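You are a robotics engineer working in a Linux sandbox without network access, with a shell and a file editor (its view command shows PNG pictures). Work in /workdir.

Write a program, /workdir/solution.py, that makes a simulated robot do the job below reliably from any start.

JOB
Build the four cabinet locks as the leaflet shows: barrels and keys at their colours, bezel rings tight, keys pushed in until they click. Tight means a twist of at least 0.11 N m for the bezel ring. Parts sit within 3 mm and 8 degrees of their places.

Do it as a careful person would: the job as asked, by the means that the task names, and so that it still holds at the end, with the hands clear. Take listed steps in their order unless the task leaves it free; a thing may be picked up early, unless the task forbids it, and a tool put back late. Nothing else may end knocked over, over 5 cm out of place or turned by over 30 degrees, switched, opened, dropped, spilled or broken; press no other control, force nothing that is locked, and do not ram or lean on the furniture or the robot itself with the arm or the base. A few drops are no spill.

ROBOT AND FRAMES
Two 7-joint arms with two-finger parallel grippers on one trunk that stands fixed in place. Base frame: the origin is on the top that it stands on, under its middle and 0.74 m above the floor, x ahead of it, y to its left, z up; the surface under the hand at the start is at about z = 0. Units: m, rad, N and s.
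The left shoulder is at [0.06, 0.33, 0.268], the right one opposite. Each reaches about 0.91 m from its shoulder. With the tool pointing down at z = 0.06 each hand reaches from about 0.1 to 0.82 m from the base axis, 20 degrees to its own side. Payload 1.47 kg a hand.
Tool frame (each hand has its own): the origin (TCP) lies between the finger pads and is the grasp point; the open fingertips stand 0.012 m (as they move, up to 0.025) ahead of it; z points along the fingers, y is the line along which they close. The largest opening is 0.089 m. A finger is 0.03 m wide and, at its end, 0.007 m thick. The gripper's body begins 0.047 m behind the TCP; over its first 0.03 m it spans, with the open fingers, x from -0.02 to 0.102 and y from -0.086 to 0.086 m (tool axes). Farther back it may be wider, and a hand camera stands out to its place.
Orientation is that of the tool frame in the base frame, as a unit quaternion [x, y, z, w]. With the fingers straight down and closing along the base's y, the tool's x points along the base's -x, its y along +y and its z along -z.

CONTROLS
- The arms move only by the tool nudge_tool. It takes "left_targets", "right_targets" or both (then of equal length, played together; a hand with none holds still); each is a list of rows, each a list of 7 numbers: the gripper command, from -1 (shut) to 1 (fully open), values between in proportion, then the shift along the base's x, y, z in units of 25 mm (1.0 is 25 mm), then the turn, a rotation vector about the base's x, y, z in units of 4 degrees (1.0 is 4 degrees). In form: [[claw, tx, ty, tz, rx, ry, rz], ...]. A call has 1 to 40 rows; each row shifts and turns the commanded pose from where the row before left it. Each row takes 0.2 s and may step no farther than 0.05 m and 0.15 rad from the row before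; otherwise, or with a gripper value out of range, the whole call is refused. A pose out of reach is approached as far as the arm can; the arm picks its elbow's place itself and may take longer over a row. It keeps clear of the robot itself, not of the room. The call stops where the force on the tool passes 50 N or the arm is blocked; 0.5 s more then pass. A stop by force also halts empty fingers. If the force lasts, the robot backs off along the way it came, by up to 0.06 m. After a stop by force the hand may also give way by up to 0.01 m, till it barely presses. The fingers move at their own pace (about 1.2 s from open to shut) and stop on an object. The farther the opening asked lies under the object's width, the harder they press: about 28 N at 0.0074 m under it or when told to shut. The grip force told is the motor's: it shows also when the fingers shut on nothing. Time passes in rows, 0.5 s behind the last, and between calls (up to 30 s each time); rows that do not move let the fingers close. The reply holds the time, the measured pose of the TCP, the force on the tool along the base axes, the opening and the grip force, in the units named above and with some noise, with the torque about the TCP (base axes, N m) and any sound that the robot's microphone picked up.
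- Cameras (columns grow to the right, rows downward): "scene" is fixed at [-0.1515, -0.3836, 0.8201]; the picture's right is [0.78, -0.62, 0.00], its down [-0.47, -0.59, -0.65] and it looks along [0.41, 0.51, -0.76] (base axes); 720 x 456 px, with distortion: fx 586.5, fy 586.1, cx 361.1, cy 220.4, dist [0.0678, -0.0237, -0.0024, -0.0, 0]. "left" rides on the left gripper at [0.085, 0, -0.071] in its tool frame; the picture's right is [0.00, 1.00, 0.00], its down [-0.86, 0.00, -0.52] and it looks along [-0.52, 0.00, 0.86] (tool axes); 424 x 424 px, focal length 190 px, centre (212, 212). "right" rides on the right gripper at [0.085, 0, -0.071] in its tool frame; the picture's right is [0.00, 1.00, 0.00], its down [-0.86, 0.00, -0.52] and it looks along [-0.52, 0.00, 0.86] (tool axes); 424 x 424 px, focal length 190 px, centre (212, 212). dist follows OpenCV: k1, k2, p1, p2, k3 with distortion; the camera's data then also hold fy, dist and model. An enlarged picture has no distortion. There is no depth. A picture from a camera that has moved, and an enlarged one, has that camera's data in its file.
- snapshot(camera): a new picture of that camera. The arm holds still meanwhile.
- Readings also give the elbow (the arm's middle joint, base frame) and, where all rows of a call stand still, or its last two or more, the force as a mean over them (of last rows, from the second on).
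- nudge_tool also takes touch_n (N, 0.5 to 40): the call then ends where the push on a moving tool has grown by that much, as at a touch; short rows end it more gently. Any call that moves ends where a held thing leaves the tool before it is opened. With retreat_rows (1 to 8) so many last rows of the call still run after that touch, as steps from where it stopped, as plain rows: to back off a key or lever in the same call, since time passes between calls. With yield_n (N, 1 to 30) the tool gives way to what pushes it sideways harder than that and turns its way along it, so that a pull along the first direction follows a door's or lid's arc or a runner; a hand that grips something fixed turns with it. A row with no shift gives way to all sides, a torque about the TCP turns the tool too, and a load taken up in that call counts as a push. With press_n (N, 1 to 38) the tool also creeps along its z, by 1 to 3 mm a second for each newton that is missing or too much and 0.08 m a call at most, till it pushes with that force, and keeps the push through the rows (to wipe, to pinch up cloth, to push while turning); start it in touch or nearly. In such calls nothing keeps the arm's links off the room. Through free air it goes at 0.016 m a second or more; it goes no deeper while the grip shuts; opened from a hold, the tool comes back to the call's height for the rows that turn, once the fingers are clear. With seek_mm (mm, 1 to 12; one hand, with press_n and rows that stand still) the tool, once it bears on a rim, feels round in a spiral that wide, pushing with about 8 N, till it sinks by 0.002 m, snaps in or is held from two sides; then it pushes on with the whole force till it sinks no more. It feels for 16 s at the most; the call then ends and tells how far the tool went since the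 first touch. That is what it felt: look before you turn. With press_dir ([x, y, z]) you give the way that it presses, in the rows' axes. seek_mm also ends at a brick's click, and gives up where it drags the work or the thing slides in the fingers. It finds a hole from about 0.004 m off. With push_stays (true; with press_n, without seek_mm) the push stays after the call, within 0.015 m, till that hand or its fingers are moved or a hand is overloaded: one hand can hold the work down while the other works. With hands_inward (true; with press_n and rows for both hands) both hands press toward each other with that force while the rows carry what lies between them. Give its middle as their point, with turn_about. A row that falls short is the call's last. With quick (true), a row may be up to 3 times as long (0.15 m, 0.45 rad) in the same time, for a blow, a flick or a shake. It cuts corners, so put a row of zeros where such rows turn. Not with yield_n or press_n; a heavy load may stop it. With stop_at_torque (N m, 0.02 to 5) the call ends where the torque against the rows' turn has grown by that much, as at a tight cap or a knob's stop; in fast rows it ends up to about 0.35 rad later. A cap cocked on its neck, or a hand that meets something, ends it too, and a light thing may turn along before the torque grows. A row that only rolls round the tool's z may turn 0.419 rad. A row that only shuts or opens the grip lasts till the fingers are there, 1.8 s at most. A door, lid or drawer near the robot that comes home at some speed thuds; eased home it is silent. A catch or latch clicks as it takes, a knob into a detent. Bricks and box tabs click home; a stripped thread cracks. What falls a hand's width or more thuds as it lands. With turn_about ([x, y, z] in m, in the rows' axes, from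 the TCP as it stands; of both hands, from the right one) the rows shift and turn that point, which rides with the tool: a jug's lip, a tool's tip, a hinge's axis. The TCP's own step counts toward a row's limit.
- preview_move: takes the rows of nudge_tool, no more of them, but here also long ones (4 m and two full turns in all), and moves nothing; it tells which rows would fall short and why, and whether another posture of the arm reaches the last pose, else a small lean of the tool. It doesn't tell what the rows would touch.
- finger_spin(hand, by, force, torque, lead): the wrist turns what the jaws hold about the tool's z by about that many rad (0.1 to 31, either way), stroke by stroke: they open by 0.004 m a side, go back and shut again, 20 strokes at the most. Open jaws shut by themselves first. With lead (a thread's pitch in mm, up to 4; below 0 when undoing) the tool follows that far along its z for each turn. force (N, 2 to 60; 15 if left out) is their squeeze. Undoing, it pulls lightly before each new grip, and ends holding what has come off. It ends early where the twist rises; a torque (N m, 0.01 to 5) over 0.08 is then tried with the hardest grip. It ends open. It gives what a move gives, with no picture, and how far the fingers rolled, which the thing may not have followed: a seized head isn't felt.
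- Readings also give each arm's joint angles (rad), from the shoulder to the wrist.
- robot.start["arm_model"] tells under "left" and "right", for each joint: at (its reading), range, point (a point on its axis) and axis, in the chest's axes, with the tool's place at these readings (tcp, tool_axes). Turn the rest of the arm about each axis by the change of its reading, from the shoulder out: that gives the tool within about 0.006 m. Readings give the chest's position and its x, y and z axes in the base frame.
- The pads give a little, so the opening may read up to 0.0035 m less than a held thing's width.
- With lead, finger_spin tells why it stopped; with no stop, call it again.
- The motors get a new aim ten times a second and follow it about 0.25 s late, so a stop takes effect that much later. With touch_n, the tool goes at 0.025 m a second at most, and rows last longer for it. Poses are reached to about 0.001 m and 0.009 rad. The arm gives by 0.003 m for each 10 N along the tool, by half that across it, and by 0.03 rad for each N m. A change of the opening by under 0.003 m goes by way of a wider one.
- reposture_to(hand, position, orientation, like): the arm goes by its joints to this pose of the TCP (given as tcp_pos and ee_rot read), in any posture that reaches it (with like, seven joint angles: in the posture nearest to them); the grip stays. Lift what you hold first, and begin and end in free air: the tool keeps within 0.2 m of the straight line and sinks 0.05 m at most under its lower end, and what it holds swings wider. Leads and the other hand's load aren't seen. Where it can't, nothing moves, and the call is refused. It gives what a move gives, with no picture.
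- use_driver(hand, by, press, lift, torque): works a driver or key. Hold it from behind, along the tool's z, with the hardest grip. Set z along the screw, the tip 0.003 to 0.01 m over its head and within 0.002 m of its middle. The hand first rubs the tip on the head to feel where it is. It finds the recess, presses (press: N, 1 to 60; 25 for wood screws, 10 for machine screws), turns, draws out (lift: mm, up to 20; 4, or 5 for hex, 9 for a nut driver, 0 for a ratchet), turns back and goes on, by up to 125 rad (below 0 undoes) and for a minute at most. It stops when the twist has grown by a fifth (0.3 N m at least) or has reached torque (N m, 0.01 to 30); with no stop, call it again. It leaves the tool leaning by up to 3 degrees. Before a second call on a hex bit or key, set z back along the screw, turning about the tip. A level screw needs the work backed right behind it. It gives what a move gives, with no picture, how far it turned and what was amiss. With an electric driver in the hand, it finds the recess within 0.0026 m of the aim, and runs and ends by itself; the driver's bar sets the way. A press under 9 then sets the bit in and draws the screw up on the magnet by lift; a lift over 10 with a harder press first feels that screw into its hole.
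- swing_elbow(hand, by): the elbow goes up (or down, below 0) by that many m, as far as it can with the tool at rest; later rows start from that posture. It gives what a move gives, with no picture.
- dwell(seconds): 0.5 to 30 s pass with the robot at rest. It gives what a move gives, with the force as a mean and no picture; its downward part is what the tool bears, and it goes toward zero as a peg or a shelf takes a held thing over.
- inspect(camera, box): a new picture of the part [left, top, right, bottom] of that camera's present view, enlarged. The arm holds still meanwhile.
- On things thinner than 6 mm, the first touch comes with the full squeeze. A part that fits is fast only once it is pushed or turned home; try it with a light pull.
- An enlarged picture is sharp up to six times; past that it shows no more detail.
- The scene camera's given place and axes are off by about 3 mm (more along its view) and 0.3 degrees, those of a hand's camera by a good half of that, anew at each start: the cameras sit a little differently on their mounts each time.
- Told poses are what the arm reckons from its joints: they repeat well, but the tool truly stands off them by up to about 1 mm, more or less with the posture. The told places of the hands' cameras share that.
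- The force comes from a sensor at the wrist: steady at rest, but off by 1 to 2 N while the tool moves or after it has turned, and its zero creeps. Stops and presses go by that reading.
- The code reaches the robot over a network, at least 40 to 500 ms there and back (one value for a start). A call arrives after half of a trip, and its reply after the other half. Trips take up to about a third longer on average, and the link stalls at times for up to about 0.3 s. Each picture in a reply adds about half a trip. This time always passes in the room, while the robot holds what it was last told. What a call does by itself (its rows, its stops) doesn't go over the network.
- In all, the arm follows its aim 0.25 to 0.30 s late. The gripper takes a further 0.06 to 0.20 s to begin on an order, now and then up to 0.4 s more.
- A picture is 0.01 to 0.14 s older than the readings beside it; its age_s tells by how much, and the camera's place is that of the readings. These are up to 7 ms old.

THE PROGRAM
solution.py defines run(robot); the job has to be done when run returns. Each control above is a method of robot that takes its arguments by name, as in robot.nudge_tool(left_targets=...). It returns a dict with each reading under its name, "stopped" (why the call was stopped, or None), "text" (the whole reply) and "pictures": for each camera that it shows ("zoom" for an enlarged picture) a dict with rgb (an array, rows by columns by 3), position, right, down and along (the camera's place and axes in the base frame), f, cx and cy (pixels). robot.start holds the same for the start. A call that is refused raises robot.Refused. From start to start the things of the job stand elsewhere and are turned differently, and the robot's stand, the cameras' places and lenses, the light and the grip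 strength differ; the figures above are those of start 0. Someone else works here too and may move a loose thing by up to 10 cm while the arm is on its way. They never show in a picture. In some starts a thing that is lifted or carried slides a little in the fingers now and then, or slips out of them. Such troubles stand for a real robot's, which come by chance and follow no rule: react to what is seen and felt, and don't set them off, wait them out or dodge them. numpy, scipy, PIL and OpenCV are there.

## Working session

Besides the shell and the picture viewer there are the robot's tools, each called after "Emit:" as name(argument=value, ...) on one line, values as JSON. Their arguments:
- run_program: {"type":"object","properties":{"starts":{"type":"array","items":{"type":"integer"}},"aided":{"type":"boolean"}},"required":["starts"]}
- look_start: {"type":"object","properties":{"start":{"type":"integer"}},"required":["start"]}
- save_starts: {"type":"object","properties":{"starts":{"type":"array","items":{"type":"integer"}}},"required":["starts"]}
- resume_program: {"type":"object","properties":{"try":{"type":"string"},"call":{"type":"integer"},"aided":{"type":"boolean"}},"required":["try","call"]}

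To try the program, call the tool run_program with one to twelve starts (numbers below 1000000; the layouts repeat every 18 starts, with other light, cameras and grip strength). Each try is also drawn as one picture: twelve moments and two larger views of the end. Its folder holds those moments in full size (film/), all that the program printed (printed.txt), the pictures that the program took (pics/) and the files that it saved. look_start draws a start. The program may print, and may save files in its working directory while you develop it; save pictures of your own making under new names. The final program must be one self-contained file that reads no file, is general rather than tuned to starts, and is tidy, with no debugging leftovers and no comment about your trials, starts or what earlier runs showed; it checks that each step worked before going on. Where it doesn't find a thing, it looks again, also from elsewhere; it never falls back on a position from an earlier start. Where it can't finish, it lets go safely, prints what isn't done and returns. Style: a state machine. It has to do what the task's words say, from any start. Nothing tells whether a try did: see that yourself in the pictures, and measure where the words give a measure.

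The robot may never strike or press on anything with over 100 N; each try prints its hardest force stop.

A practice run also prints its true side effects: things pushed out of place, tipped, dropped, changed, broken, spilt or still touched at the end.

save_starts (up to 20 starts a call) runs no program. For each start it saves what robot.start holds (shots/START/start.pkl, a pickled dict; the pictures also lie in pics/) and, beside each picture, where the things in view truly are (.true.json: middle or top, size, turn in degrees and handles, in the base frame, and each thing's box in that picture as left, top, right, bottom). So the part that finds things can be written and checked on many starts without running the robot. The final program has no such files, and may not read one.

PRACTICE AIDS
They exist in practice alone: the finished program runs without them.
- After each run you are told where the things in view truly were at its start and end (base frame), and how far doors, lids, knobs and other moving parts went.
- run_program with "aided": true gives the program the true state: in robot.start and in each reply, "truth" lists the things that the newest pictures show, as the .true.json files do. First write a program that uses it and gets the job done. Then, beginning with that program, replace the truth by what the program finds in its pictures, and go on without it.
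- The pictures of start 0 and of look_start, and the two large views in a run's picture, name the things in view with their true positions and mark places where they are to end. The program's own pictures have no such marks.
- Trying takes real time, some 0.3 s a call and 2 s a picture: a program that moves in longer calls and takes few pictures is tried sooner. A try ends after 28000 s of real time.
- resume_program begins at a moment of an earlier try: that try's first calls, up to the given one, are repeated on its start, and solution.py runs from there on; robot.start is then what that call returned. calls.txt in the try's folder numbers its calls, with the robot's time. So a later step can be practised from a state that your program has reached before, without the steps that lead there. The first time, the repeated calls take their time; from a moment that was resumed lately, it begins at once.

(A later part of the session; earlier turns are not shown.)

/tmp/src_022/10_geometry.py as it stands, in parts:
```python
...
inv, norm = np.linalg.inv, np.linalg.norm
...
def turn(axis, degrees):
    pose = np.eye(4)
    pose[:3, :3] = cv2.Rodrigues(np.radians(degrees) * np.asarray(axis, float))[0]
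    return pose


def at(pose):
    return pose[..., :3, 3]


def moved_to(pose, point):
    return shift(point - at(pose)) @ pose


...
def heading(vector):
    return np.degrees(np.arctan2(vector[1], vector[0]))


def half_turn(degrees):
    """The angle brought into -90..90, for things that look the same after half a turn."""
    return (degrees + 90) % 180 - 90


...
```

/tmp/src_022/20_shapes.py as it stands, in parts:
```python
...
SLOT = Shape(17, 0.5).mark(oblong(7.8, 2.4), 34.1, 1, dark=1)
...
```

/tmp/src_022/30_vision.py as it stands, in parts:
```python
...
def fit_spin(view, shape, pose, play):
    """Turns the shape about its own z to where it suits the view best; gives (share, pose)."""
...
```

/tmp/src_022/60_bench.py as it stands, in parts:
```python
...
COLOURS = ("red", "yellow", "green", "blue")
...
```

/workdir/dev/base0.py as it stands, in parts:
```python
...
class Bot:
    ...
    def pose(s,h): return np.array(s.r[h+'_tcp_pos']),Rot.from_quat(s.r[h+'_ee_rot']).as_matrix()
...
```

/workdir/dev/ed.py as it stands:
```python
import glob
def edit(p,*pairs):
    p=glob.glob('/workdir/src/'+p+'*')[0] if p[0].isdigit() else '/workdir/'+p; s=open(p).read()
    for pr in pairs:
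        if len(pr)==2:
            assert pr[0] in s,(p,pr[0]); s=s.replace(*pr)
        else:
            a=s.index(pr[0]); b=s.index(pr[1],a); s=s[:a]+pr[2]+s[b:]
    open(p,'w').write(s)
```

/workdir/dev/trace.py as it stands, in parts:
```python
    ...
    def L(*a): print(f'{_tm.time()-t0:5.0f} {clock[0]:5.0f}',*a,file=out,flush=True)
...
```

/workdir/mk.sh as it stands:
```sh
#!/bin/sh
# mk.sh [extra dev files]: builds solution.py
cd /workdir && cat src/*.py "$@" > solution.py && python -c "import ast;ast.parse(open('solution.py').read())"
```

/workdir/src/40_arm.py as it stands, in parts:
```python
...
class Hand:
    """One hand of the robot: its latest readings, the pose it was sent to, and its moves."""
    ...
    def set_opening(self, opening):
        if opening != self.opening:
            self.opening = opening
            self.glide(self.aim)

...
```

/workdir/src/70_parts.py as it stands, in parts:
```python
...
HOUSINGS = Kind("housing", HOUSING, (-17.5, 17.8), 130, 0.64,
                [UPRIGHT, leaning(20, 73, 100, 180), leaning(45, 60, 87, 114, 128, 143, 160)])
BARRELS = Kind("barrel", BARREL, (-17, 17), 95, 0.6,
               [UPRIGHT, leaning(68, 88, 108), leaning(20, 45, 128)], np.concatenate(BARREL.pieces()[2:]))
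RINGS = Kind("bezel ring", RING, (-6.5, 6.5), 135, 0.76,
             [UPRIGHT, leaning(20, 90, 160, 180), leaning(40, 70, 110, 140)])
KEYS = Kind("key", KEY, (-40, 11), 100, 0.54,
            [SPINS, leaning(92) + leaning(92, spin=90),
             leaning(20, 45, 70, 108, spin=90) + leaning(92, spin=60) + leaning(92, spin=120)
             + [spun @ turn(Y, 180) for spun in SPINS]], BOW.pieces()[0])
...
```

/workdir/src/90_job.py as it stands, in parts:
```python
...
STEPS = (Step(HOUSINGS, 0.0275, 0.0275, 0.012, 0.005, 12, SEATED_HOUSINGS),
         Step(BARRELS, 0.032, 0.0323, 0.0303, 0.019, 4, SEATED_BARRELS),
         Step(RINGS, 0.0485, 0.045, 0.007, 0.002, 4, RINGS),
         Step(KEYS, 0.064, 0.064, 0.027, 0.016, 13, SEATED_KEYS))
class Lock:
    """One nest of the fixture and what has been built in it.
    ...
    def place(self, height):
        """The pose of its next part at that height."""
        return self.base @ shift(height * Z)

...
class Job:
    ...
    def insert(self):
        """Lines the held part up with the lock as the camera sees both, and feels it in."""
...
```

```bash
cd /workdir; for s in 109 119; do awk '/PICK .* key/{p=1} p' runs/023_start$s/trace.txt | grep -vE "grasp|load #|PICK|CARRY|CHECK" | cut -c7-150 | sed 's/nudge_tool stopped in//; s/; the commanded.*heard/ heard/' | head -52; echo; done
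```

```text
  916   sight #536 red key [0.1, 1.5, 0.0] 0.62
  920   feel #538 left -0.5 off [0.1, -0.3] F [-0.1, -0.3, 0.1] w 15.6
  921   shut 6.3 F [-0.3, -1.5, 0.1]
  926 INSERT #545 red red key
  929   sight #549 bezel ring [-0.0, 0.7, 0.0] 0.84
  929   fit_spin 0.82 yaw -23.7
  935   ! 551 nudge_tool None heard: snap
  935   feel #551 left 1.8 off [0.6, 0.2] F [0.1, 0.9, 5.1] w 6.3
  945   check #560 red key [0.1, 0.7, -0.4] tilt 0.9 yaw -24.6 0.81
  945 STRAIGHTEN #560 red red key
  950   sight #565 red key [0.3, 0.3, 0.0] 0.83
  960   feel #568 left 0.4 off [-0.2, -0.2] F [-0.2, 0.0, 0.0] w 15.9
  962   shut 6.3 F [0.4, 0.1, -0.1]
  977   check #580 red key [0.2, 0.7, -0.4] tilt 0.6 yaw 0.2 0.79
  984   sight #586 yellow key [-0.1, 0.1, 0.0] 0.53
  987   feel #588 left -0.4 off [0.1, -0.1] F [0.1, 0.0, 0.1] w 15.3
  988   shut 6.3 F [0.0, -1.0, -0.2]
  994 INSERT #595 yellow yellow key
  997   sight #599 bezel ring [0.4, -0.1, 0.0] 0.82
  997   fit_spin 0.84 yaw 39.2
 1001   ! 601  row 10 (right hand): the force on the tool changed by as much as was asked; the commanded pose now lies on t
 1001   feel #601 left 23.6 off [0.2, 0.8] F [0.0, 0.1, -0.2] w 6.3
 1007   ! 604 nudge_tool None heard: snap
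 1007   feel #604 left 3.1 off [-0.1, 0.6] F [-1.3, -0.7, 4.7] w 6.3
 1017   check #613 yellow key [1.2, 0.1, 0.2] tilt 1.6 yaw 0.4 0.77
 1025   sight #619 green key [-0.3, 1.6, 0.0] 0.62
 1028   feel #621 left -1.2 off [0.0, 0.4] F [-0.1, -0.2, 0.2] w 14.7
 1029   shut 6.3 F [0.0, -2.2, 0.2]
 1034 INSERT #628 green green key
 1037   sight #632 bezel ring [-0.2, 0.9, 0.0] 0.85
 1037   fit_spin 0.83 yaw -77.6
 1041   ! 634  row 10 (left hand): the force on the tool changed by as much as was asked; the commanded pose now lies on th
 1041   feel #634 left 24.9 off [0.5, -0.9] F [-0.1, -0.4, 2.6] w 6.3
 1044   ! 637  row 8 (left hand): the force on the tool changed by as much as was asked; the commanded pose now lies on the
 1044   feel #637 left 27.5 off [0.7, -0.9] F [0.6, -0.1, 1.5] w 6.3
 1048   ! 640  row 8 (left hand): the force on the tool changed by as much as was asked; the commanded pose now lies on the
 1048   feel #640 left 27.7 off [0.7, -1.2] F [-0.1, 0.0, 1.4] w 6.3
 1052   ! 643  row 10 (left hand): the force on the tool changed by as much as was asked; the commanded pose now lies on th
 1052   feel #643 left 24.8 off [1.1, -0.8] F [-0.1, 0.3, 2.4] w 6.3
 1054   landed off [-0.4, 0.3, -1.2]
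 1056   ! 646  row 8 (left hand): the force on the tool changed by as much as was asked; the commanded pose now lies on the
 1056   feel #646 left 27.7 off [1.1, -1.5] F [0.3, -0.1, 1.5] w 6.3
 1057   landed off [-0.4, 0.6, -1.1]
 1060   ! 649  row 8 (left hand): the force on the tool changed by as much as was asked; the commanded pose now lies on the
 1060   feel #649 left 27.7 off [-0.1, -0.9] F [0.1, 0.4, 1.4] w 6.3
 1064   ! 652  row 10 (left hand): the force on the tool changed by as much as was asked; the commanded pose now lies on th
 1064   feel #652 left 25.0 off [0.4, -1.0] F [0.2, 0.0, 2.4] w 6.3
 1065   landed off [-0.5, 0.2, -1.4]
 1066   landed off [-0.2, 0.0, -1.3]
 1068   ! 655  row 8 (left hand): the force on the tool changed by as much as was asked; the commanded pose now lies on the
 1068   feel #655 left 27.5 off [0.6, -1.3] F [0.0, 0.2, 1.7] w 6.3
 1072   ! 658  row 8 (left hand): the force on the tool changed by as much as was asked; the commanded pose now lies on the

  959   sight #531 red key [0.5, 0.0, 0.0] 0.62
  962   feel #533 left 0.1 off [0.0, -0.5] F [0.2, 0.0, -0.1] w 14.7
  964   shut 6.4 F [0.1, -0.4, 0.1]
  972 INSERT #540 red red key
  974   sight #544 bezel ring [0.1, -0.7, 0.0] 0.86
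  974   fit_spin 0.83 yaw -22.2
  980   ! 546 nudge_tool None heard: snap
  980   feel #546 left 2.5 off [0.8, -0.5] F [-1.2, 1.7, 5.9] w 6.4
  991   check #555 red key [0.5, -0.8, 0.1] tilt 2.5 yaw -22.6 0.83
  991 STRAIGHTEN #555 red red key
  997   sight #560 red key [0.6, -1.0, 0.0] 0.82
 1007   feel #563 left 0.2 off [0.3, -0.4] F [0.1, -0.2, 0.3] w 16.1
 1010   shut 6.4 F [0.2, 0.0, 0.2]
 1026   check #575 red key [0.4, -0.9, -0.4] tilt 1.3 yaw -0.1 0.79
 1034   sight #581 yellow key [-0.4, -0.1, 0.0] 0.60
 1038   feel #583 left -0.7 off [-0.2, -0.3] F [0.0, -0.2, 0.0] w 15.2
 1039   shut 6.4 F [0.0, -0.9, -0.1]
 1046 INSERT #590 yellow yellow key
 1049   sight #594 bezel ring [0.1, -0.4, 0.0] 0.85
 1049   fit_spin 0.85 yaw 36.0
 1054   ! 596  row 10 (right hand): the force on the tool changed by as much as was asked; the commanded pose now lies on t
 1054   feel #596 left 23.5 off [1.0, 0.7] F [0.0, -0.4, -0.1] w 6.4
 1060   ! 599 nudge_tool None heard: snap
 1060   feel #599 left 2.8 off [-0.1, 0.4] F [-2.0, -1.4, 6.7] w 6.4
 1071   check #608 yellow key [0.2, 0.2, 0.4] tilt 4.4 yaw 0.8 0.79
 1080   sight #614 green key [-0.4, 0.5, -0.0] 0.62
 1084   feel #616 left -1.0 off [0.2, -0.2] F [-0.1, -0.1, -0.1] w 14.7
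 1085   shut 6.4 F [-0.2, -1.0, -0.2]
 1091 INSERT #623 green green key
 1094   sight #627 bezel ring [0.1, 0.3, 0.0] 0.85
 1094   fit_spin 0.82 yaw -72.8
 1098   ! 629  row 10 (left hand): the force on the tool changed by as much as was asked; the commanded pose now lies on th
 1098   feel #629 left 25.3 off [0.6, -0.9] F [-0.4, -0.5, 2.1] w 6.4
 1098   landed off [-0.3, -0.1, -1.3]
 1102   ! 632  row 8 (left hand): the force on the tool changed by as much as was asked; the commanded pose now lies on the
 1102   feel #632 left 28.1 off [1.3, -0.8] F [-0.4, -0.1, 1.9] w 6.4
 1106   ! 635  row 9 (left hand): the force on the tool changed by as much as was asked; the commanded pose now lies on the
 1106   feel #635 left 25.3 off [1.6, -1.4] F [0.2, 0.6, 2.5] w 6.4
 1111   ! 638  row 9 (left hand): the force on the tool changed by as much as was asked; the commanded pose now lies on the
 1111   feel #638 left 25.4 off [0.2, -1.2] F [-0.7, -0.4, 2.4] w 6.4
 1115   ! 641  row 8 (left hand): the force on the tool changed by as much as was asked; the commanded pose now lies on the
 1115   feel #641 left 28.1 off [0.9, -0.8] F [-0.2, -0.3, 2.2] w 6.4
 1119   ! 644  row 9 (left hand): the force on the tool changed by as much as was asked; the commanded pose now lies on the
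 1119   feel #644 left 25.3 off [1.2, -1.1] F [0.3, 0.0, 2.1] w 6.4
 1120   landed off [0.4, -0.0, -1.2]
 1121   landed off [0.6, -0.1, -1.1]
 1123   ! 647  row 10 (left hand): the force on the tool changed by as much as was asked; the commanded pose now lies on th
 1123   feel #647 left 25.5 off [0.9, -1.2] F [-0.5, 0.1, 2.0] w 6.4
 1125   landed off [0.5, -0.2, -1.2]
 1128   ! 650  row 8 (left hand): the force on the tool changed by as much as was asked; the commanded pose now lies on the
 1128   feel #650 left 28.2 off [1.2, -1.1] F [-0.5, 0.2, 1.7] w 6.4
 1132   ! 653  row 10 (left hand): the force on the tool changed by as much as was asked; the commanded pose now lies on th
```

```bash
cd /workdir && python - <<'E'
import sys; sys.path.insert(0,'/workdir/dev')
from ed import edit
edit('90',
 ("skew: how far it is turned from where the leaflet has it, if it is a barrel or a key.","skew: how far the barrel's slot, or the key in it, is turned from where the leaflet has it."),
 ("    def slot(self","    def hindered_by",
  '''    def note_skew(self, pose):
        self.skew = half_turn(heading((inv(self.base) @ pose)[:3, 0]))

    def read_slot(self, views, point):
        """Notes how the views show the slot near that point to be turned; gives its place."""
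        guess = moved_to(self.base, np.r_[point[:2], STEPS[1].end])
        slot = max((fit_spin(view, SLOT, guess, 0.8) for view in views), key=lambda found: found[0])[1]
        self.note_skew(slot)
        return at(slot)

    def seat(self):
        """The pose in which its next part has to be set down."""
        return self.place(self.step.seat) @ turn(Z, self.skew if self.step.kind is KEYS else 0)

'''),
 ("        turned = lock.slot(views","        if error[2, 3] > 2.4",
  """        if step.kind in (BARRELS, RINGS):
            lock.read_slot(views, at(seen.pose))
        elif step.kind is KEYS:
            lock.note_skew(seen.pose)
        lock.pending, remedy = seen.pose[2, 3], None
"""),
 ("self.lock.place(step.seat) @ turn(Z, spin) @ inv(held)","self.lock.seat() @ turn(Z, spin) @ inv(held)"),
 ("        if lock.step.kind is KEYS:\n            return levelled","    def come_over",
  """        middle = lock.read_slot([view], at(below.pose)) if lock.step.kind is KEYS else at(below.pose)
        return moved_to(lock.seat(), np.r_[middle[:2], lock.step.seat])

"""))
E
cat > dev/x4.py <<'E'
def EXPERIMENT(job,L):
    ch=job.choose
    def choose():
        job.locks[:]=job.locks[:2]; return ch()
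    job.choose=choose
    ns=Lock.note_skew
    Lock.note_skew=lambda s,p:ns(s,p@turn(Z,dict(red=75,yellow=-40)[s.colour]) if s.step.kind is BARRELS else p)
E
cat dev/x1.py dev/x2.py; grep -n "MISHAP" -B8 -A22 runs/022_start111/trace.txt | cut -c7-170 | sed 's/; the commanded.*//'
```

```text
CASES=[(('80', 415), [[0.72237, 0.55159, -0.41706, 0.16794], [0.47769, -0.83412, -0.27579, 0.40796], [-0.5, 0.0, -0.86603, 0.10072], [0.0, 0.0, 0.0, 1.0]], [-0.59, -0.52, 0, 2.91, -0.02, 1.28, -0.01]), (('80', 428), [[-0.43069, 0.50795, -0.74598, 0.19922], [0.25398, 0.86139, 0.4399, 0.3529], [0.86603, 0.0, -0.5, 0.09816], [0.0, 0.0, 0.0, 1.0]], [0.23, 0.64, 0, 2.27, 2.89, -1.28, -0.03]), (('84', 293), [[-0.12249, -0.82068, -0.5581, 0.20212], [-0.59314, 0.51139, -0.62182, 0.31583], [0.79572, 0.25486, -0.54943, 0.1038], [0.0, 0.0, 0.0, 1.0]], [-0.4, -0.06, 0, 2.69, 0.32, 1.47, -2.64]), (('76', 495), [[0.93787, 0.01673, 0.34659, 0.16826], [0.0157, -0.99986, 0.0058, 0.2121], [0.34664, 0.0, -0.938, 0.10309], [0.0, 0.0, 0.0, 1.0]], [1.62, -0.43, 0, 2.95, 2.6, -0.72, -1.07]), (('87', 368), [[0.95755, 0.02767, 0.28693, 0.12133], [0.02651, -0.99962, 0.00794, 0.18299], [0.28704, 0.0, -0.95792, 0.1029], [0.0, 0.0, 0.0, 1.0]], [1.75, -0.32, 0, 2.84, 2.73, -0.73, -1.0])]
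def run(robot):
    out=open('trace.txt','w')
    def L(*a): print(*a,file=out,flush=True)
    T=lambda t:' | '.join(x for x in t.split('\n') if not x.startswith(('left_','right_','chest','time')))
    mm=lambda v:(np.asarray(v)*1000).round(1).tolist()
    hands=[Hand(robot,n) for n in HANDS]; room=Room(hands); h=hands[0]
    room.walls=[np.array([[0,-1,0,-.593]])]; room.leaflet=leaflet_planes(shift(.47*X),.5)
    room.park(hands[1]); h.set_opening(0.037)
    def row(a,b):
        s=step_between(a,b); return np.r_[2*h.opening/FULL_OPENING-1,s[:3]/.025,np.degrees(s[3:])/4].tolist()
    def split(q,n):
        q0=h.posture.copy()
        for qq in np.linspace(q0,q,n+1)[1:]:
            try: h.reposture(h.arm.shape(qq[None])[0][0],qq); L('   via',qq.round(2),h.posture.round(2),T(h.text))
            except robot.Refused as e: L('   via refused',qq.round(2),e)
    for k,pose,q in CASES:
        pose=np.array(pose); pose[:3,:3]=Rotation.from_matrix(pose[:3,:3]).as_matrix()
        q=h.arm.solve(pose[None],[q])[0][0]
        L('CASE',k,q.round(2)); room.park(h); L(' parked',abs(h.posture-h.rest).max().round(2))
        if abs(h.posture-h.rest).max()>.3:
            h.glide(shift(.1*Z)@h.aim); split(h.rest,3)
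        ok=room.travel(h,pose,q); L(' travel',ok,h.posture.round(2),mm(at(h.pose)-at(pose)),T(h.text))
        if not ok: continue
        near=pose.copy(); near[:3,3]-=0.07*(Z-pose[:3,2]*[1,1,0])-.03*Z; grasp=shift(-.03*Z)@near
        r=robot.preview_move(left_targets=[row(pose,near),row(near,grasp)]); L(' preview',{a:b for a,b in r.items() if not a.startswith(('left_','right_','chest','pictures'))})
        for t,o in ((near,{}),(shift(-.015*Z)@near,dict(touch_n=4,stride=.004)),(pose,{})):
            h.glide(t,**o); L(' glide',mm(at(h.pose)-at(t)),h.posture.round(2),h.force.round(1),T(h.text))
    split(h.arm.postures_for((shift([.3,.1,.15])@tool_turn(0))[None])[0][0],3)
def run(robot):
    import re,pickle,time
    out=open('trace.txt','w')
    def L(*a): print(*a,file=out,flush=True)
    hands=[Hand(robot,n) for n in HANDS]; room=Room(hands)
    room.walls=[np.array([[0,-1,0,-.5]])]; room.leaflet=leaflet_planes(shift(.47*X),.6)
    rng=np.random.default_rng(int(hands[0].pose[0,3]*1e6)); data=[]
    for h in hands: room.park(h); h.set_opening(0.037)
    targets={'L':np.array([.06,.33,0]),'R':np.array([.06,-.33,0]),'M':np.array([.03,0,0])}
    for h,tn,N in ((hands[0],'L',22),(hands[1],'L',10),(hands[1],'R',22),(hands[0],'R',8),(hands[0],'M',8),(hands[1],'M',8)):
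        n=0; room.park(room.other(h)); t0=time.time()
        while n<N and time.time()-t0<150:
            b=rng.uniform(-100,30)*(1 if tn=='L' else -1) if tn!='M' else rng.uniform(-70,70)
            p=targets[tn]+turn(Z,b)[:3,0]*rng.uniform(.15,.22)+rng.uniform(.1,.12)*Z
            pose=shift(p)@tool_turn(rng.uniform(0,360),rng.choice([0,0,15,30,-15,-30,-45,-60]))
            ch=pose[None,None]
            if not room.reach(room.options([h],ch,np.zeros(1),tool_points(h)),ch,2): continue
            n+=1
            for k in range(6):
                goal=targets[tn]+turn(Z,b+rng.uniform(-40,40))[:3,0]*.06+rng.uniform(.0,.06)*Z
                row=np.r_[2*h.opening/FULL_OPENING-1,(goal-p)/.025,0,0,0].tolist()
                t=robot.preview_move(**{h.name+'_targets':[row]})['text']
                m=re.search(r'short by ([0-9.]+) m',t)
                data.append((h.name,tn,h.posture,pose,goal,m and float(m[1]),t,room.other(h).posture))
            pickle.dump(data,open('data.pkl','wb'))
        L(h.name,tn,n,time.time()-t0)
40   362 CHECK #228 yellow housing
49   370   check #234 housing [-0.5, -0.6, 0.5] tilt 0.1 yaw -5.7 0.81
49   370 PICK #234 green housing
52   374   grasp left [150.3, 93.7, 44.5] tilt 180.0 yaw -178.6 held [-0.0, -0.0, 27.0] tilt 180.0 yaw -75.0 q [1.21, -0.62, -0.0, 2.93, -0.0, 0.82, -1.9]
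55   377   sight #239 housing [-0.1, -0.1, -0.0] 0.77
58   381   feel #241 left -0.6 off [0.0, 0.1] F [-0.1, 0.0, 0.0] w 30.0
59   382   shut 20.7 F [-0.2, 0.0, 0.6]
62   385   ! 244 nudge_tool stopped in row 2 (left hand): the held thing left the tool
62   385 MISHAP the left hand was stopped: stopped in row 2 (left hand): the held thing left the tool
62   385 RECOVER #244 green housing
72   394   examined #250 [150.0, 94.3, 20.0]
72   394 SEARCH #250 green housing
17   428   note #265 housing [155.0, 130.9, 13.7] tilt 100.1 yaw -85.1 0.54
17   428   examined #265 [154.8, 130.9, 12.2]
17   428 PICK #265 green housing
32   442   grasp right [153.3, 151.1, 28.4] tilt 175.1 yaw 94.9 held [-21.5, 0.0, 12.9] tilt 75.0 yaw -180.0 q [1.31, 0.19, 0.06, 2.24, 0.03, 0.63, -0.31]
34   443   sight #269 housing [0.4, -0.5, -0.0] 0.65
38   448   feel #271 left -0.6 off [0.2, 0.5] F [0.0, 0.2, 0.1] w 30.0
39   449   shut 21.3 F [0.1, 0.1, 0.2]
42   452 CARRY #274 green housing
44   453   fit_spin 0.41 yaw -13.6
44   453   load #276 [-0.2, -0.2, -0.2] swing 0.7 True
44   453 SET_ASIDE #276 green housing
47   455   fit_spin 0.41 yaw -13.7
47   455   load #278 [-0.0, 0.0, -0.0] swing 0.3 True
59   465   ! 282 nudge_tool stopped in row 17 (right hand): the force on the tool changed by as much as was asked
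59   465   feel #282 left 3.0 off [-0.5, 0.9] F [-0.2, -0.1, 0.2] w 21.3
90   486   note #294 housing [209.1, 96.0, 14.0] tilt 90.5 yaw 0.3 0.52
90   486   examined #294 [209.5, 100.9, 14.0]
90   486 SEARCH #294 green housing
90   486 PICK #294 green housing
```

```bash
cd /workdir && grep -h -B4 "MISHAP.*\(left the\|no longer\)" runs/01[2-9]*/trace.txt runs/02*/trace.txt | grep -E "!|MISHAP|CARRY|INSERT|ASIDE" | cut -c7-140 | head -30
cat > dev/x5.py <<'E'
MAXMIS=25
def EXPERIMENT(job,L):
    """practice only: lets parts fall while they are carried"""
    G=globals(); rng=np.random.default_rng(int(abs(job.robot.start['pictures']['scene']['position'][1])*1e6)); done=set()
    plan={(k,c):rng.choice(['carry','insert'],p=[.7,.3]) for k,n in zip((HOUSINGS,BARRELS,RINGS,KEYS),G.get('DROPS',(1,2,1,2))) for c in rng.choice(list(COLOURS),n,False)}
    def mk(n):
        f=getattr(job,n)
        def g():
            key=(job.lock.step.kind,job.lock.colour)
            if plan.get(key)==n and key not in done:
                done.add(key); h=job.hand; h.set_opening(h.width+.012); h.set_opening(0); L('DROPPED',h.load,n)
            return f()
        setattr(job,n,g)
    mk('carry'); mk('insert')
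    ph=Hand.photo; seen=[]
    def photo(h,*a):
        v=ph(h,*a)
        for t in LAST['r'].get('truth') or []:
            k=(t['name'],np.round(t['centre'],2).tolist())
            if t.get('tilt',0)>8 and 'leaflet' not in t['name'] and k not in seen: seen.append(k); L('  TRUE',t['name'],t['centre'],t['tilt'],t['yaw'])
        return v
    Hand.photo=photo
E
./mk.sh dev/trace.py dev/x5.py
```

```text
  387   ! 202 nudge_tool stopped in row 2 (left hand): the held thing left the tool; the commanded pose is now the measured one 
  387 MISHAP the left hand was stopped: stopped in row 2 (left hand): the held thing left the tool; the commanded pose is now the meas
  560   ! 345 reposture_to stopped (right hand): the held thing left the tool; the commanded pose is now the measured one 
  560 MISHAP the right arm was stopped: stopped (right hand): the held thing left the tool; the commanded pose is now the measured one
  385 CARRY #208 blue housing
  385 MISHAP the housing is no longer in the fingers
  426 CARRY #230 blue housing
  426 MISHAP the housing is no longer in the fingers
  328   ! 187 nudge_tool stopped in row 3 (right hand): the held thing left the tool; the commanded pose is now the measured one 
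  328 MISHAP the right hand was stopped: stopped in row 3 (right hand): the held thing left the tool; the commanded pose is now the me
  385   ! 244 nudge_tool stopped in row 2 (left hand): the held thing left the tool; the commanded pose is now the measured one 
  385 MISHAP the left hand was stopped: stopped in row 2 (left hand): the held thing left the tool; the commanded pose is now the meas
```

Emit:
run_program(starts=[109,114,118,119,122,124,97,99], aided=true)

```text
start 109: the program ran to its end; ended at 1990 s after 1256 calls; force stops 0; side effects: none; picture: runs/024_start109/film.png
truly, at the start (base frame, m): lock housing middle [0.417, 0.068, 0.018], turned 27.0 degrees; red barrel middle [0.338, -0.1, 0.027], turned 165.0 degrees; lock housing middle [0.464, 0.129, 0.018], turned 78.0 degrees; yellow barrel middle [0.185, -0.163, 0.017], turned 45.0 degrees; lock housing middle [0.236, 0.061, 0.018], turned 27.0 degrees; green barrel middle [0.468, -0.075, 0.017], turned -114.0 degrees; lock housing middle [0.396, 0.001, 0.018], turned 43.0 degrees; blue barrel middle [0.299, -0.207, 0.025], turned -90.0 degrees; bezel ring middle [0.233, 0.332, 0.007], turned -6.0 degrees; red key middle [0.299, -0.266, 0.033], turned -90.0 degrees; bezel ring middle [0.364, 0.262, 0.015], turned -87.0 degrees; yellow key middle [0.407, -0.266, 0.033], turned -90.0 degrees; bezel ring middle [0.314, 0.386, 0.007], turned -15.0 degrees; green key middle [0.245, -0.266, 0.033], turned -90.0 degrees; bezel ring middle [0.5, 0.278, 0.007], turned -167.0 degrees; blue key middle [0.353, -0.266, 0.033], turned -90.0 degrees
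truly, at the end (base frame, m): lock housing middle [0.296, -0.03, 0.028], turned 86.0 degrees; red barrel middle [0.296, 0.082, 0.032], turned 89.0 degrees; lock housing middle [0.296, -0.086, 0.028], turned -88.0 degrees; yellow barrel middle [0.296, 0.027, 0.032], turned 88.0 degrees; lock housing middle [0.296, 0.082, 0.028], turned -94.0 degrees; green barrel middle [0.296, -0.03, 0.032], turned 90.0 degrees; lock housing middle [0.296, 0.027, 0.028], turned 87.0 degrees; blue barrel middle [0.296, -0.086, 0.032], turned -106.0 degrees; bezel ring middle [0.296, 0.027, 0.045], turned -55.0 degrees; red key middle [0.296, 0.082, 0.049], turned -90.0 degrees; bezel ring middle [0.296, 0.082, 0.045], turned -129.0 degrees; yellow key middle [0.307, 0.026, 0.063], turned -94.0 degrees; bezel ring middle [0.314, 0.386, 0.007], turned -15.0 degrees; green key middle [0.297, -0.03, 0.049], turned -90.0 degrees; bezel ring middle [0.296, -0.03, 0.045], turned 146.0 degrees; blue key middle [0.353, -0.266, 0.033], turned -90.0 degrees
Not done: the yellow lock lacks its key (the key was not found).
Not done: the blue lock lacks its barrel, bezel ring, key (the barrel was not found).

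start 114: the program ran to its end; ended at 3140 s after 1688 calls; force stops 0; side effects: none; picture: runs/024_start114/film.png
truly, at the start (base frame, m): lock housing middle [0.098, 0.204, 0.018], turned 107.0 degrees; red barrel middle [0.441, -0.098, 0.017], turned 23.0 degrees; lock housing middle [0.5, 0.228, 0.018], turned 51.0 degrees; yellow barrel middle [0.16, -0.088, 0.017], turned -40.0 degrees; lock housing middle [0.47, 0.297, 0.018], turned -39.0 degrees; green barrel middle [0.454, -0.189, 0.017], turned -28.0 degrees; lock housing middle [0.438, -0.143, 0.018], turned -94.0 degrees; blue barrel middle [0.301, -0.165, 0.027], turned -109.0 degrees; bezel ring middle [0.288, 0.192, 0.015], turned -86.0 degrees; red key middle [0.299, -0.316, 0.033], turned -90.0 degrees; bezel ring middle [0.192, -0.03, 0.007], turned 82.0 degrees; yellow key middle [0.407, -0.316, 0.033], turned -90.0 degrees; bezel ring middle [0.399, 0.183, 0.015], turned -179.0 degrees; green key middle [0.245, -0.316, 0.033], turned -90.0 degrees; bezel ring middle [0.396, 0.008, 0.007], turned 33.0 degrees; blue key middle [0.353, -0.316, 0.033], turned -90.0 degrees
truly, at the end (base frame, m): lock housing middle [0.296, -0.136, 0.028], turned 89.0 degrees; red barrel middle [0.296, 0.033, 0.032], turned 86.0 degrees; lock housing middle [0.296, -0.024, 0.028], turned 87.0 degrees; yellow barrel middle [0.296, -0.024, 0.032], turned -91.0 degrees; lock housing middle [0.296, -0.08, 0.028], turned -90.0 degrees; green barrel middle [0.296, -0.08, 0.032], turned -107.0 degrees; lock housing middle [0.296, 0.032, 0.028], turned -93.0 degrees; blue barrel middle [0.296, -0.136, 0.032], turned -94.0 degrees; bezel ring middle [0.296, -0.136, 0.048], turned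 -107.0 degrees; red key middle [0.297, 0.033, 0.049], turned -93.0 degrees; bezel ring middle [0.296, -0.024, 0.045], turned 91.0 degrees; yellow key middle [0.296, -0.024, 0.049], turned -90.0 degrees; bezel ring middle [0.371, -0.1, 0.007], turned -144.0 degrees; green key middle [0.245, -0.316, 0.033], turned -90.0 degrees; bezel ring middle [0.296, 0.032, 0.045], turned 13.0 degrees; blue key middle [0.353, -0.316, 0.033], turned -90.0 degrees
Not done: the green lock lacks its barrel, bezel ring, key (the barrel was not found).
Not done: the blue lock lacks its barrel, bezel ring, key (the barrel was not found).

start 118: the program ran to its end; ended at 1059 s after 772 calls; force stops 16, the hardest at 74 N; side effects: cl housing on the floor; picture: runs/024_start118/film.png
truly, at the start (base frame, m): lock housing middle [0.254, -0.109, 0.028], turned 104.0 degrees; red barrel middle [0.353, -0.257, 0.025], turned -90.0 degrees; lock housing middle [0.224, 0.082, 0.018], turned 45.0 degrees; yellow barrel middle [0.173, -0.071, 0.017], turned 103.0 degrees; lock housing middle [0.126, 0.244, 0.018], turned -117.0 degrees; green barrel middle [0.558, -0.255, 0.017], turned -155.0 degrees; lock housing middle [0.43, -0.159, 0.018], turned -21.0 degrees; blue barrel middle [0.386, -0.166, 0.017], turned -101.0 degrees; bezel ring middle [0.217, 0.164, 0.015], turned -4.0 degrees; red key middle [0.299, -0.316, 0.033], turned -90.0 degrees; bezel ring middle [0.18, 0.254, 0.007], turned 161.0 degrees; yellow key middle [0.407, -0.316, 0.033], turned -90.0 degrees; bezel ring middle [0.275, 0.2, 0.015], turned -105.0 degrees; green key middle [0.245, -0.316, 0.033], turned -90.0 degrees; bezel ring middle [0.289, 0.303, 0.007], turned 121.0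 degrees; blue key middle [0.353, -0.316, 0.033], turned -90.0 degrees
truly, at the end (base frame, m): lock housing middle [0.296, 0.033, 0.028], turned 90.0 degrees; red barrel middle [0.296, 0.032, 0.032], turned -90.0 degrees; lock housing middle [0.296, -0.023, 0.028], turned 90.0 degrees; lock housing middle [-0.146, -0.839, -0.726], turned -4.0 degrees; green barrel middle [0.296, -0.08, 0.032], turned -90.0 degrees; lock housing middle [0.296, -0.08, 0.028], turned -90.0 degrees; blue barrel middle [0.386, -0.201, 0.007], turned -107.0 degrees; bezel ring middle [0.191, 0.123, 0.007], turned 13.0 degrees; red key middle [0.299, -0.316, 0.033], turned -90.0 degrees; yellow key middle [0.407, -0.316, 0.033], turned -90.0 degrees; bezel ring middle [0.282, 0.261, 0.007], turned -98.0 degrees; green key middle [0.245, -0.316, 0.033], turned -90.0 degrees; cabinet lock leaflet middle [0.059, 0.326, 0.028], turned -163.0 degrees
CRASH

start 119: the program ran to its end; ended at 1961 s after 1195 calls; force stops 0; side effects: none; picture: runs/024_start119/film.png
truly, at the start (base frame, m): lock housing middle [0.159, 0.122, 0.018], turned 118.0 degrees; red barrel middle [0.45, -0.117, 0.017], turned 58.0 degrees; lock housing middle [0.164, -0.061, 0.018], turned 134.0 degrees; yellow barrel middle [0.375, -0.204, 0.025], turned -90.0 degrees; lock housing middle [0.411, -0.015, 0.018], turned -143.0 degrees; green barrel middle [0.474, -0.293, 0.017], turned 143.0 degrees; lock housing middle [0.397, -0.081, 0.018], turned -110.0 degrees; blue barrel middle [0.216, -0.153, 0.017], turned 103.0 degrees; bezel ring middle [0.235, 0.295, 0.015], turned -82.0 degrees; red key middle [0.299, -0.266, 0.033], turned -90.0 degrees; bezel ring middle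 [0.378, 0.246, 0.015], turned -134.0 degrees; yellow key middle [0.407, -0.266, 0.033], turned -90.0 degrees; bezel ring middle [0.402, 0.354, 0.007], turned -179.0 degrees; green key middle [0.245, -0.266, 0.033], turned -90.0 degrees; bezel ring middle [0.423, 0.119, 0.007], turned 90.0 degrees; blue key middle [0.353, -0.266, 0.033], turned -90.0 degrees
truly, at the end (base frame, m): lock housing middle [0.296, -0.085, 0.028], turned 88.0 degrees; red barrel middle [0.296, 0.082, 0.032], turned 97.0 degrees; lock housing middle [0.296, -0.029, 0.028], turned 90.0 degrees; yellow barrel middle [0.296, 0.026, 0.032], turned -95.0 degrees; lock housing middle [0.296, 0.026, 0.028], turned -93.0 degrees; green barrel middle [0.296, -0.029, 0.032], turned 74.0 degrees; lock housing middle [0.296, 0.082, 0.028], turned -91.0 degrees; bezel ring middle [0.235, 0.295, 0.015], turned -82.0 degrees; red key middle [0.299, -0.266, 0.033], turned -90.0 degrees; bezel ring middle [0.296, -0.085, 0.045], turned -177.0 degrees; yellow key middle [0.297, 0.026, 0.049], turned -94.0 degrees; bezel ring middle [0.402, 0.354, 0.007], turned -179.0 degrees; green key middle [0.245, -0.266, 0.033], turned -90.0 degrees; bezel ring middle [0.296, 0.026, 0.045], turned 82.0 degrees; blue key middle [0.297, -0.085, 0.049], turned -94.0 degrees; cabinet lock leaflet middle [0.598, 0.08, 0.133], turned -88.0 degrees
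Not done: the red lock lacks its barrel, bezel ring, key (the barrel was not found).
Not done: the green lock lacks its barrel, bezel ring, key (the barrel was not found).

start 122: the program ran to its end; ended at 1871 s after 1049 calls; force stops 0; side effects: none; picture: runs/024_start122/film.png
truly, at the start (base frame, m): lock housing middle [0.445, -0.119, 0.018], turned 100.0 degrees; red barrel middle [0.384, -0.176, 0.017], turned -2.0 degrees; lock housing middle [0.254, -0.165, 0.028], turned 113.0 degrees; yellow barrel middle [0.226, -0.232, 0.017], turned 115.0 degrees; lock housing middle [0.308, 0.117, 0.026], turned 58.0 degrees; green barrel middle [0.472, -0.365, 0.017], turned 91.0 degrees; lock housing middle [0.394, 0.158, 0.026], turned 133.0 degrees; blue barrel middle [0.175, -0.239, 0.017], turned -104.0 degrees; bezel ring middle [0.152, 0.064, 0.007], turned 6.0 degrees; red key middle [0.299, -0.366, 0.033], turned -90.0 degrees; yellow key middle [0.407, -0.366, 0.033], turned -90.0 degrees; bezel ring middle [0.267, 0.284, 0.007], turned -130.0 degrees; green key middle [0.245, -0.366, 0.033], turned -90.0 degrees; bezel ring middle [0.45, 0.204, 0.011], turned 95.0 degrees; blue key middle [0.353, -0.366, 0.033], turned -90.0 degrees; cabinet lock leaflet middle [0.61, -0.067, 0.133], turned -96.0 degrees
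truly, at the end (base frame, m): lock housing middle [0.296, -0.13, 0.028], turned -94.0 degrees; red barrel middle [0.295, -0.017, 0.032], turned -92.0 degrees; lock housing middle [0.296, -0.017, 0.028], turned 90.0 degrees; yellow barrel middle [0.296, -0.073, 0.032], turned 73.0 degrees; lock housing middle [0.296, -0.073, 0.028], turned 93.0 degrees; green barrel middle [0.296, -0.13, 0.032], turned 87.0 degrees; lock housing middle [0.296, -0.185, 0.028], turned 87.0 degrees; bezel ring middle [0.296, -0.017, 0.045], turned 23.0 degrees; red key middle [0.296, -0.017, 0.049], turned -93.0 degrees; bezel ring middle [0.296, -0.185, 0.045], turned -46.0 degrees; yellow key middle [0.407, -0.366, 0.033], turned -90.0 degrees; bezel ring middle [0.267, 0.284, 0.007], turned -130.0 degrees; green key middle [0.297, -0.13, 0.049], turned -92.0 degrees; bezel ring middle [0.296, -0.13, 0.045], turned 6.0 degrees; blue key middle [0.297, -0.185, 0.049], turned -90.0 degrees; cabinet lock leaflet middle [0.61, -0.067, 0.133], turned -96.0 degrees
Not done: the yellow lock lacks its barrel, bezel ring, key (the barrel was not found).

start 124: the program ran to its end; ended at 2586 s after 1619 calls; force stops 0; side effects: none; picture: runs/024_start124/film.png
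truly, at the start (base frame, m): lock housing middle [0.222, 0.241, 0.026], turned -24.0 degrees; red barrel middle [0.37, -0.267, 0.025], turned 83.0 degrees; lock housing middle [0.107, 0.087, 0.018], turned -102.0 degrees; yellow barrel middle [0.182, -0.157, 0.017], turned -51.0 degrees; lock housing middle [0.509, 0.203, 0.018], turned -49.0 degrees; green barrel middle [0.449, -0.155, 0.017], turned 96.0 degrees; lock housing middle [0.165, -0.013, 0.018], turned -169.0 degrees; blue barrel middle [0.262, -0.149, 0.027], turned 28.0 degrees; bezel ring middle [0.121, 0.193, 0.007], turned -109.0 degrees; red key middle [0.299, -0.316, 0.033], turned -90.0 degrees; bezel ring middle [0.325, 0.175, 0.015], turned -42.0 degrees; yellow key middle [0.407, -0.316, 0.033], turned -90.0 degrees; bezel ring middle [0.382, 0.213, 0.015], turned 177.0 degrees; green key middle [0.245, -0.316, 0.033], turned -90.0 degrees; bezel ring middle [0.451, 0.165, 0.011], turned 149.0 degrees; blue key middle [0.353, -0.316, 0.033], turned -90.0 degrees
truly, at the end (base frame, m): lock housing middle [0.296, -0.08, 0.028], turned -90.0 degrees; red barrel middle [0.264, 0.032, 0.027], turned 85.0 degrees; lock housing middle [0.269, 0.032, 0.028], turned -95.0 degrees; lock housing middle [0.296, -0.136, 0.028], turned -94.0 degrees; green barrel middle [0.296, -0.08, 0.032], turned 94.0 degrees; lock housing middle [0.296, -0.024, 0.028], turned -94.0 degrees; blue barrel middle [0.296, -0.137, 0.032], turned 88.0 degrees; bezel ring middle [0.121, 0.193, 0.007], turned -109.0 degrees; red key middle [0.248, 0.034, 0.024], turned 85.0 degrees; bezel ring middle [0.252, 0.034, 0.025], turned -98.0 degrees; yellow key middle [0.297, -0.024, 0.049], turned -94.0 degrees; bezel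 ring middle [0.296, -0.024, 0.045], turned 128.0 degrees; green key middle [0.245, -0.316, 0.033], turned -90.0 degrees; bezel ring middle [0.296, -0.136, 0.045], turned 105.0 degrees; blue key middle [0.296, -0.137, 0.049], turned -91.0 degrees; cabinet lock leaflet middle [0.581, -0.142, 0.133], turned -89.0 degrees
Not done: the red lock lacks its key (the key was not found).
Not done: the green lock lacks its barrel, bezel ring, key (the barrel was not found).

start 97: the program ran to its end; ended at 1594 s after 1012 calls; force stops 0; side effects: cl key yellow is still touched; picture: runs/024_start97/film.png
truly, at the start (base frame, m): lock housing middle [0.449, -0.049, 0.018], turned -100.0 degrees; red barrel middle [0.32, -0.223, 0.027], turned -153.0 degrees; lock housing middle [0.076, -0.071, 0.018], turned -90.0 degrees; yellow barrel middle [0.245, -0.33, 0.025], turned -150.0 degrees; lock housing middle [0.485, 0.169, 0.018], turned -128.0 degrees; green barrel middle [0.456, -0.311, 0.017], turned -171.0 degrees; lock housing middle [0.296, -0.102, 0.028], turned 51.0 degrees; blue barrel middle [0.368, -0.202, 0.017], turned 80.0 degrees; red key middle [0.299, -0.366, 0.033], turned -90.0 degrees; yellow key middle [0.407, -0.366, 0.033], turned -90.0 degrees; bezel ring middle [0.38, -0.003, 0.007], turned 89.0 degrees; green key middle [0.245, -0.366, 0.033], turned -90.0 degrees; bezel ring middle [0.45, 0.015, 0.007], turned 101.0 degrees; blue key middle [0.353, -0.366, 0.033], turned -90.0 degrees; cabinet lock leaflet middle [0.593, -0.116, 0.133], turned -93.0 degrees
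truly, at the end (base frame, m): lock housing middle [0.296, -0.074, 0.028], turned 86.0 degrees; red barrel middle [0.296, -0.018, 0.032], turned 89.0 degrees; lock housing middle [0.296, -0.13, 0.028], turned -90.0 degrees; lock housing middle [0.296, -0.186, 0.028], turned 91.0 degrees; green barrel middle [0.476, -0.315, 0.014], turned -130.0 degrees; lock housing middle [0.296, -0.018, 0.028], turned 86.0 degrees; blue barrel middle [0.296, -0.186, 0.032], turned 78.0 degrees; red key middle [0.297, -0.018, 0.049], turned -91.0 degrees; yellow key middle [0.393, -0.405, 0.135], turned 90.0 degrees; bezel ring middle [0.296, -0.018, 0.045], turned 93.0 degrees; green key middle [0.245, -0.366, 0.033], turned -90.0 degrees; bezel ring middle [0.296, -0.074, 0.045], turned 109.0 degrees; blue key middle [0.353, -0.366, 0.033], turned -90.0 degrees; cabinet lock leaflet middle [0.593, -0.116, 0.133], turned -93.0 degrees
CRASH

start 99: the program ran to its end; ended at 1860 s after 1056 calls; force stops 0; side effects: none; picture: runs/024_start99/film.png
truly, at the start (base frame, m): lock housing middle [0.538, 0.144, 0.018], turned 154.0 degrees; red barrel middle [0.353, -0.257, 0.025], turned -90.0 degrees; lock housing middle [0.263, 0.09, 0.015], turned -136.0 degrees; yellow barrel middle [0.19, -0.09, 0.017], turned -21.0 degrees; lock housing middle [0.206, 0.053, 0.018], turned 175.0 degrees; green barrel middle [0.368, -0.202, 0.017], turned -179.0 degrees; lock housing middle [0.148, 0.044, 0.018], turned 150.0 degrees; blue barrel middle [0.196, -0.124, 0.017], turned -102.0 degrees; bezel ring middle [0.157, 0.225, 0.007], turned 50.0 degrees; red key middle [0.299, -0.316, 0.033], turned -90.0 degrees; bezel ring middle [0.264, 0.315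, 0.007], turned -24.0 degrees; yellow key middle [0.407, -0.316, 0.033], turned -90.0 degrees; bezel ring middle [0.274, 0.191, 0.015], turned -140.0 degrees; green key middle [0.245, -0.316, 0.033], turned -90.0 degrees; bezel ring middle [0.339, 0.301, 0.007], turned 94.0 degrees; blue key middle [0.353, -0.316, 0.033], turned -90.0 degrees
truly, at the end (base frame, m): lock housing middle [0.296, -0.136, 0.028], turned 87.0 degrees; red barrel middle [0.296, 0.032, 0.032], turned -94.0 degrees; lock housing middle [0.296, 0.032, 0.028], turned 86.0 degrees; yellow barrel middle [0.296, -0.024, 0.032], turned 90.0 degrees; lock housing middle [0.296, -0.024, 0.028], turned 87.0 degrees; green barrel middle [0.296, -0.08, 0.032], turned 91.0 degrees; lock housing middle [0.296, -0.08, 0.028], turned 87.0 degrees; blue barrel middle [0.296, -0.136, 0.032], turned -75.0 degrees; bezel ring middle [0.296, -0.024, 0.045], turned 25.0 degrees; red key middle [0.294, -0.349, 0.011], turned 112.0 degrees; bezel ring middle [0.264, 0.315, 0.007], turned -24.0 degrees; yellow key middle [0.297, -0.024, 0.049], turned -90.0 degrees; bezel ring middle [0.296, 0.032, 0.045], turned -150.0 degrees; green key middle [0.297, -0.08, 0.049], turned -88.0 degrees; bezel ring middle [0.296, -0.08, 0.045], turned 42.0 degrees; blue key middle [0.353, -0.316, 0.033], turned -90.0 degrees
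Not done: the red lock lacks its key (no hand can reach the red key).
Not done: the blue lock lacks its barrel, bezel ring, key (the barrel was not found).
```

```bash
cd /workdir; grep -E "DROPPED|TRUE|MISHAP|SEARCH|Error|heard: [^s]|note" runs/024_start118/trace.txt | awk '/DROPPED/{p=1} p' | cut -c7-190 | sed 's/; the commanded.*//' | head -40; tail -12 runs/024_start97/trace.txt | cut -c1-200
```

```text
  382 DROPPED housing carry
  382 MISHAP the housing is no longer in the fingers
  397   note #288 housing [141.3, 223.7, 17.5] tilt 0.0 yaw 157.9 0.77
  397 SEARCH #288 blue housing
  412 MISHAP the fingers missed the housing
  421 SEARCH #302 blue housing
  447 MISHAP the right arm was stopped: stopped (right hand): the force on the tool passed its limit at 66 N (the readings are from after the stop)
  449 MISHAP the right arm was stopped: stopped (right hand): the force on the tool passed its limit at 65 N (the readings are from after the stop)
  451 MISHAP the right arm was stopped: stopped (right hand): the force on the tool passed its limit at 50 N (the readings are from after the stop)
  453 MISHAP the right arm was stopped: stopped (right hand): the held thing left the tool
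  456 SEARCH #323 blue housing
  518   note #352 housing [43.2, 237.9, 17.5] tilt 0.0 yaw -132.7 0.42
  518 MISHAP no hand can reach the housing
  554 MISHAP the right arm was stopped: stopped (right hand): the force on the tool passed its limit at 50 N (the readings are from after the stop)
  555 MISHAP the right arm was stopped: stopped (right hand): the force on the tool passed its limit at 50 N (the readings are from after the stop)
  556 MISHAP the right arm was stopped: stopped (right hand): the force on the tool passed its limit at 50 N (the readings are from after the stop)
  559 MISHAP the right arm was stopped: stopped (right hand): the force on the tool passed its limit at 50 N (the readings are from after the stop)
  561 MISHAP the right arm was stopped: stopped (right hand): the force on the tool passed its limit at 50 N (the readings are from after the stop)
  567   TRUE blue barrel [0.386, -0.201, 0.007] 88 -107.0
  584 MISHAP the right arm was stopped: stopped (right hand): the force on the tool passed its limit at 53 N (the readings are from after the stop)
  586 MISHAP the right arm was stopped: stopped (right hand): the force on the tool passed its limit at 57 N (the readings are from after the stop)
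  587 MISHAP the right arm was stopped: stopped (right hand): the force on the tool passed its limit at 73 N (the readings are from after the stop)
  588 MISHAP the right arm was stopped: stopped (right hand): the force on the tool passed its limit at 74 N (the readings are from after the stop)
  589 MISHAP the right arm was stopped: stopped (right hand): the force on the tool passed its limit at 68 N (the readings are from after the stop)
  591 MISHAP the right arm was stopped: stopped (right hand): the force on the tool passed its limit at 56 N (the readings are from after the stop)
  592 MISHAP the right arm was stopped: stopped (right hand): the force on the tool passed its limit at 74 N (the readings are from after the stop)
  593 MISHAP the right arm was stopped: stopped (right hand): the force on the tool passed its limit at 71 N (the readings are from after the stop)
  595   ! 403 reposture_to None heard: thud, thud, thud, thud
  596   ! 404 reposture_to None heard: thud
  600   TRUE lock housing [0.123, -0.056, 0.014] 100 172.0
  600   TRUE lock housing [-0.146, -0.839, -0.726] 77 -4.0
  600 SEARCH #410 blue housing
  622 DROPPED red barrel carry
  622 MISHAP the red barrel is no longer in the fingers
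  633   note #433 red barrel [353.4, -257.4, 25.0] tilt 0.0 yaw 141.9 0.71
  633 SEARCH #433 red red barrel
  649 MISHAP the red lock does not look as it was left
  668   note #467 red barrel [229.8, 20.2, 17.0] tilt 0.0 yaw 129.6 0.86
  668 SEARCH #467 red red barrel
  683 MISHAP the red lock does not look as it was left
    ~~~~~~~^^
  File "solution.py", line 1725, in run
    state = self.after(trouble)
  File "solution.py", line 2114, in g
    r=f(*a,**k); after(r,*a,**k); return r
                 ~~~~~^^^^^^^^^^
  File "solution.py", line 2133, in mis
    if j.mishaps>=G.get('MAXMIS',8): raise RuntimeError('too many mishaps')
                                     ^^^^^^^^^^^^^^^^^^^^^^^^^^^^^^^^^^^^^^
RuntimeError: too many mishaps

 1993  1594 END mishaps 25 cpu 222 MB 290 [4, 3, 1, 1]
```

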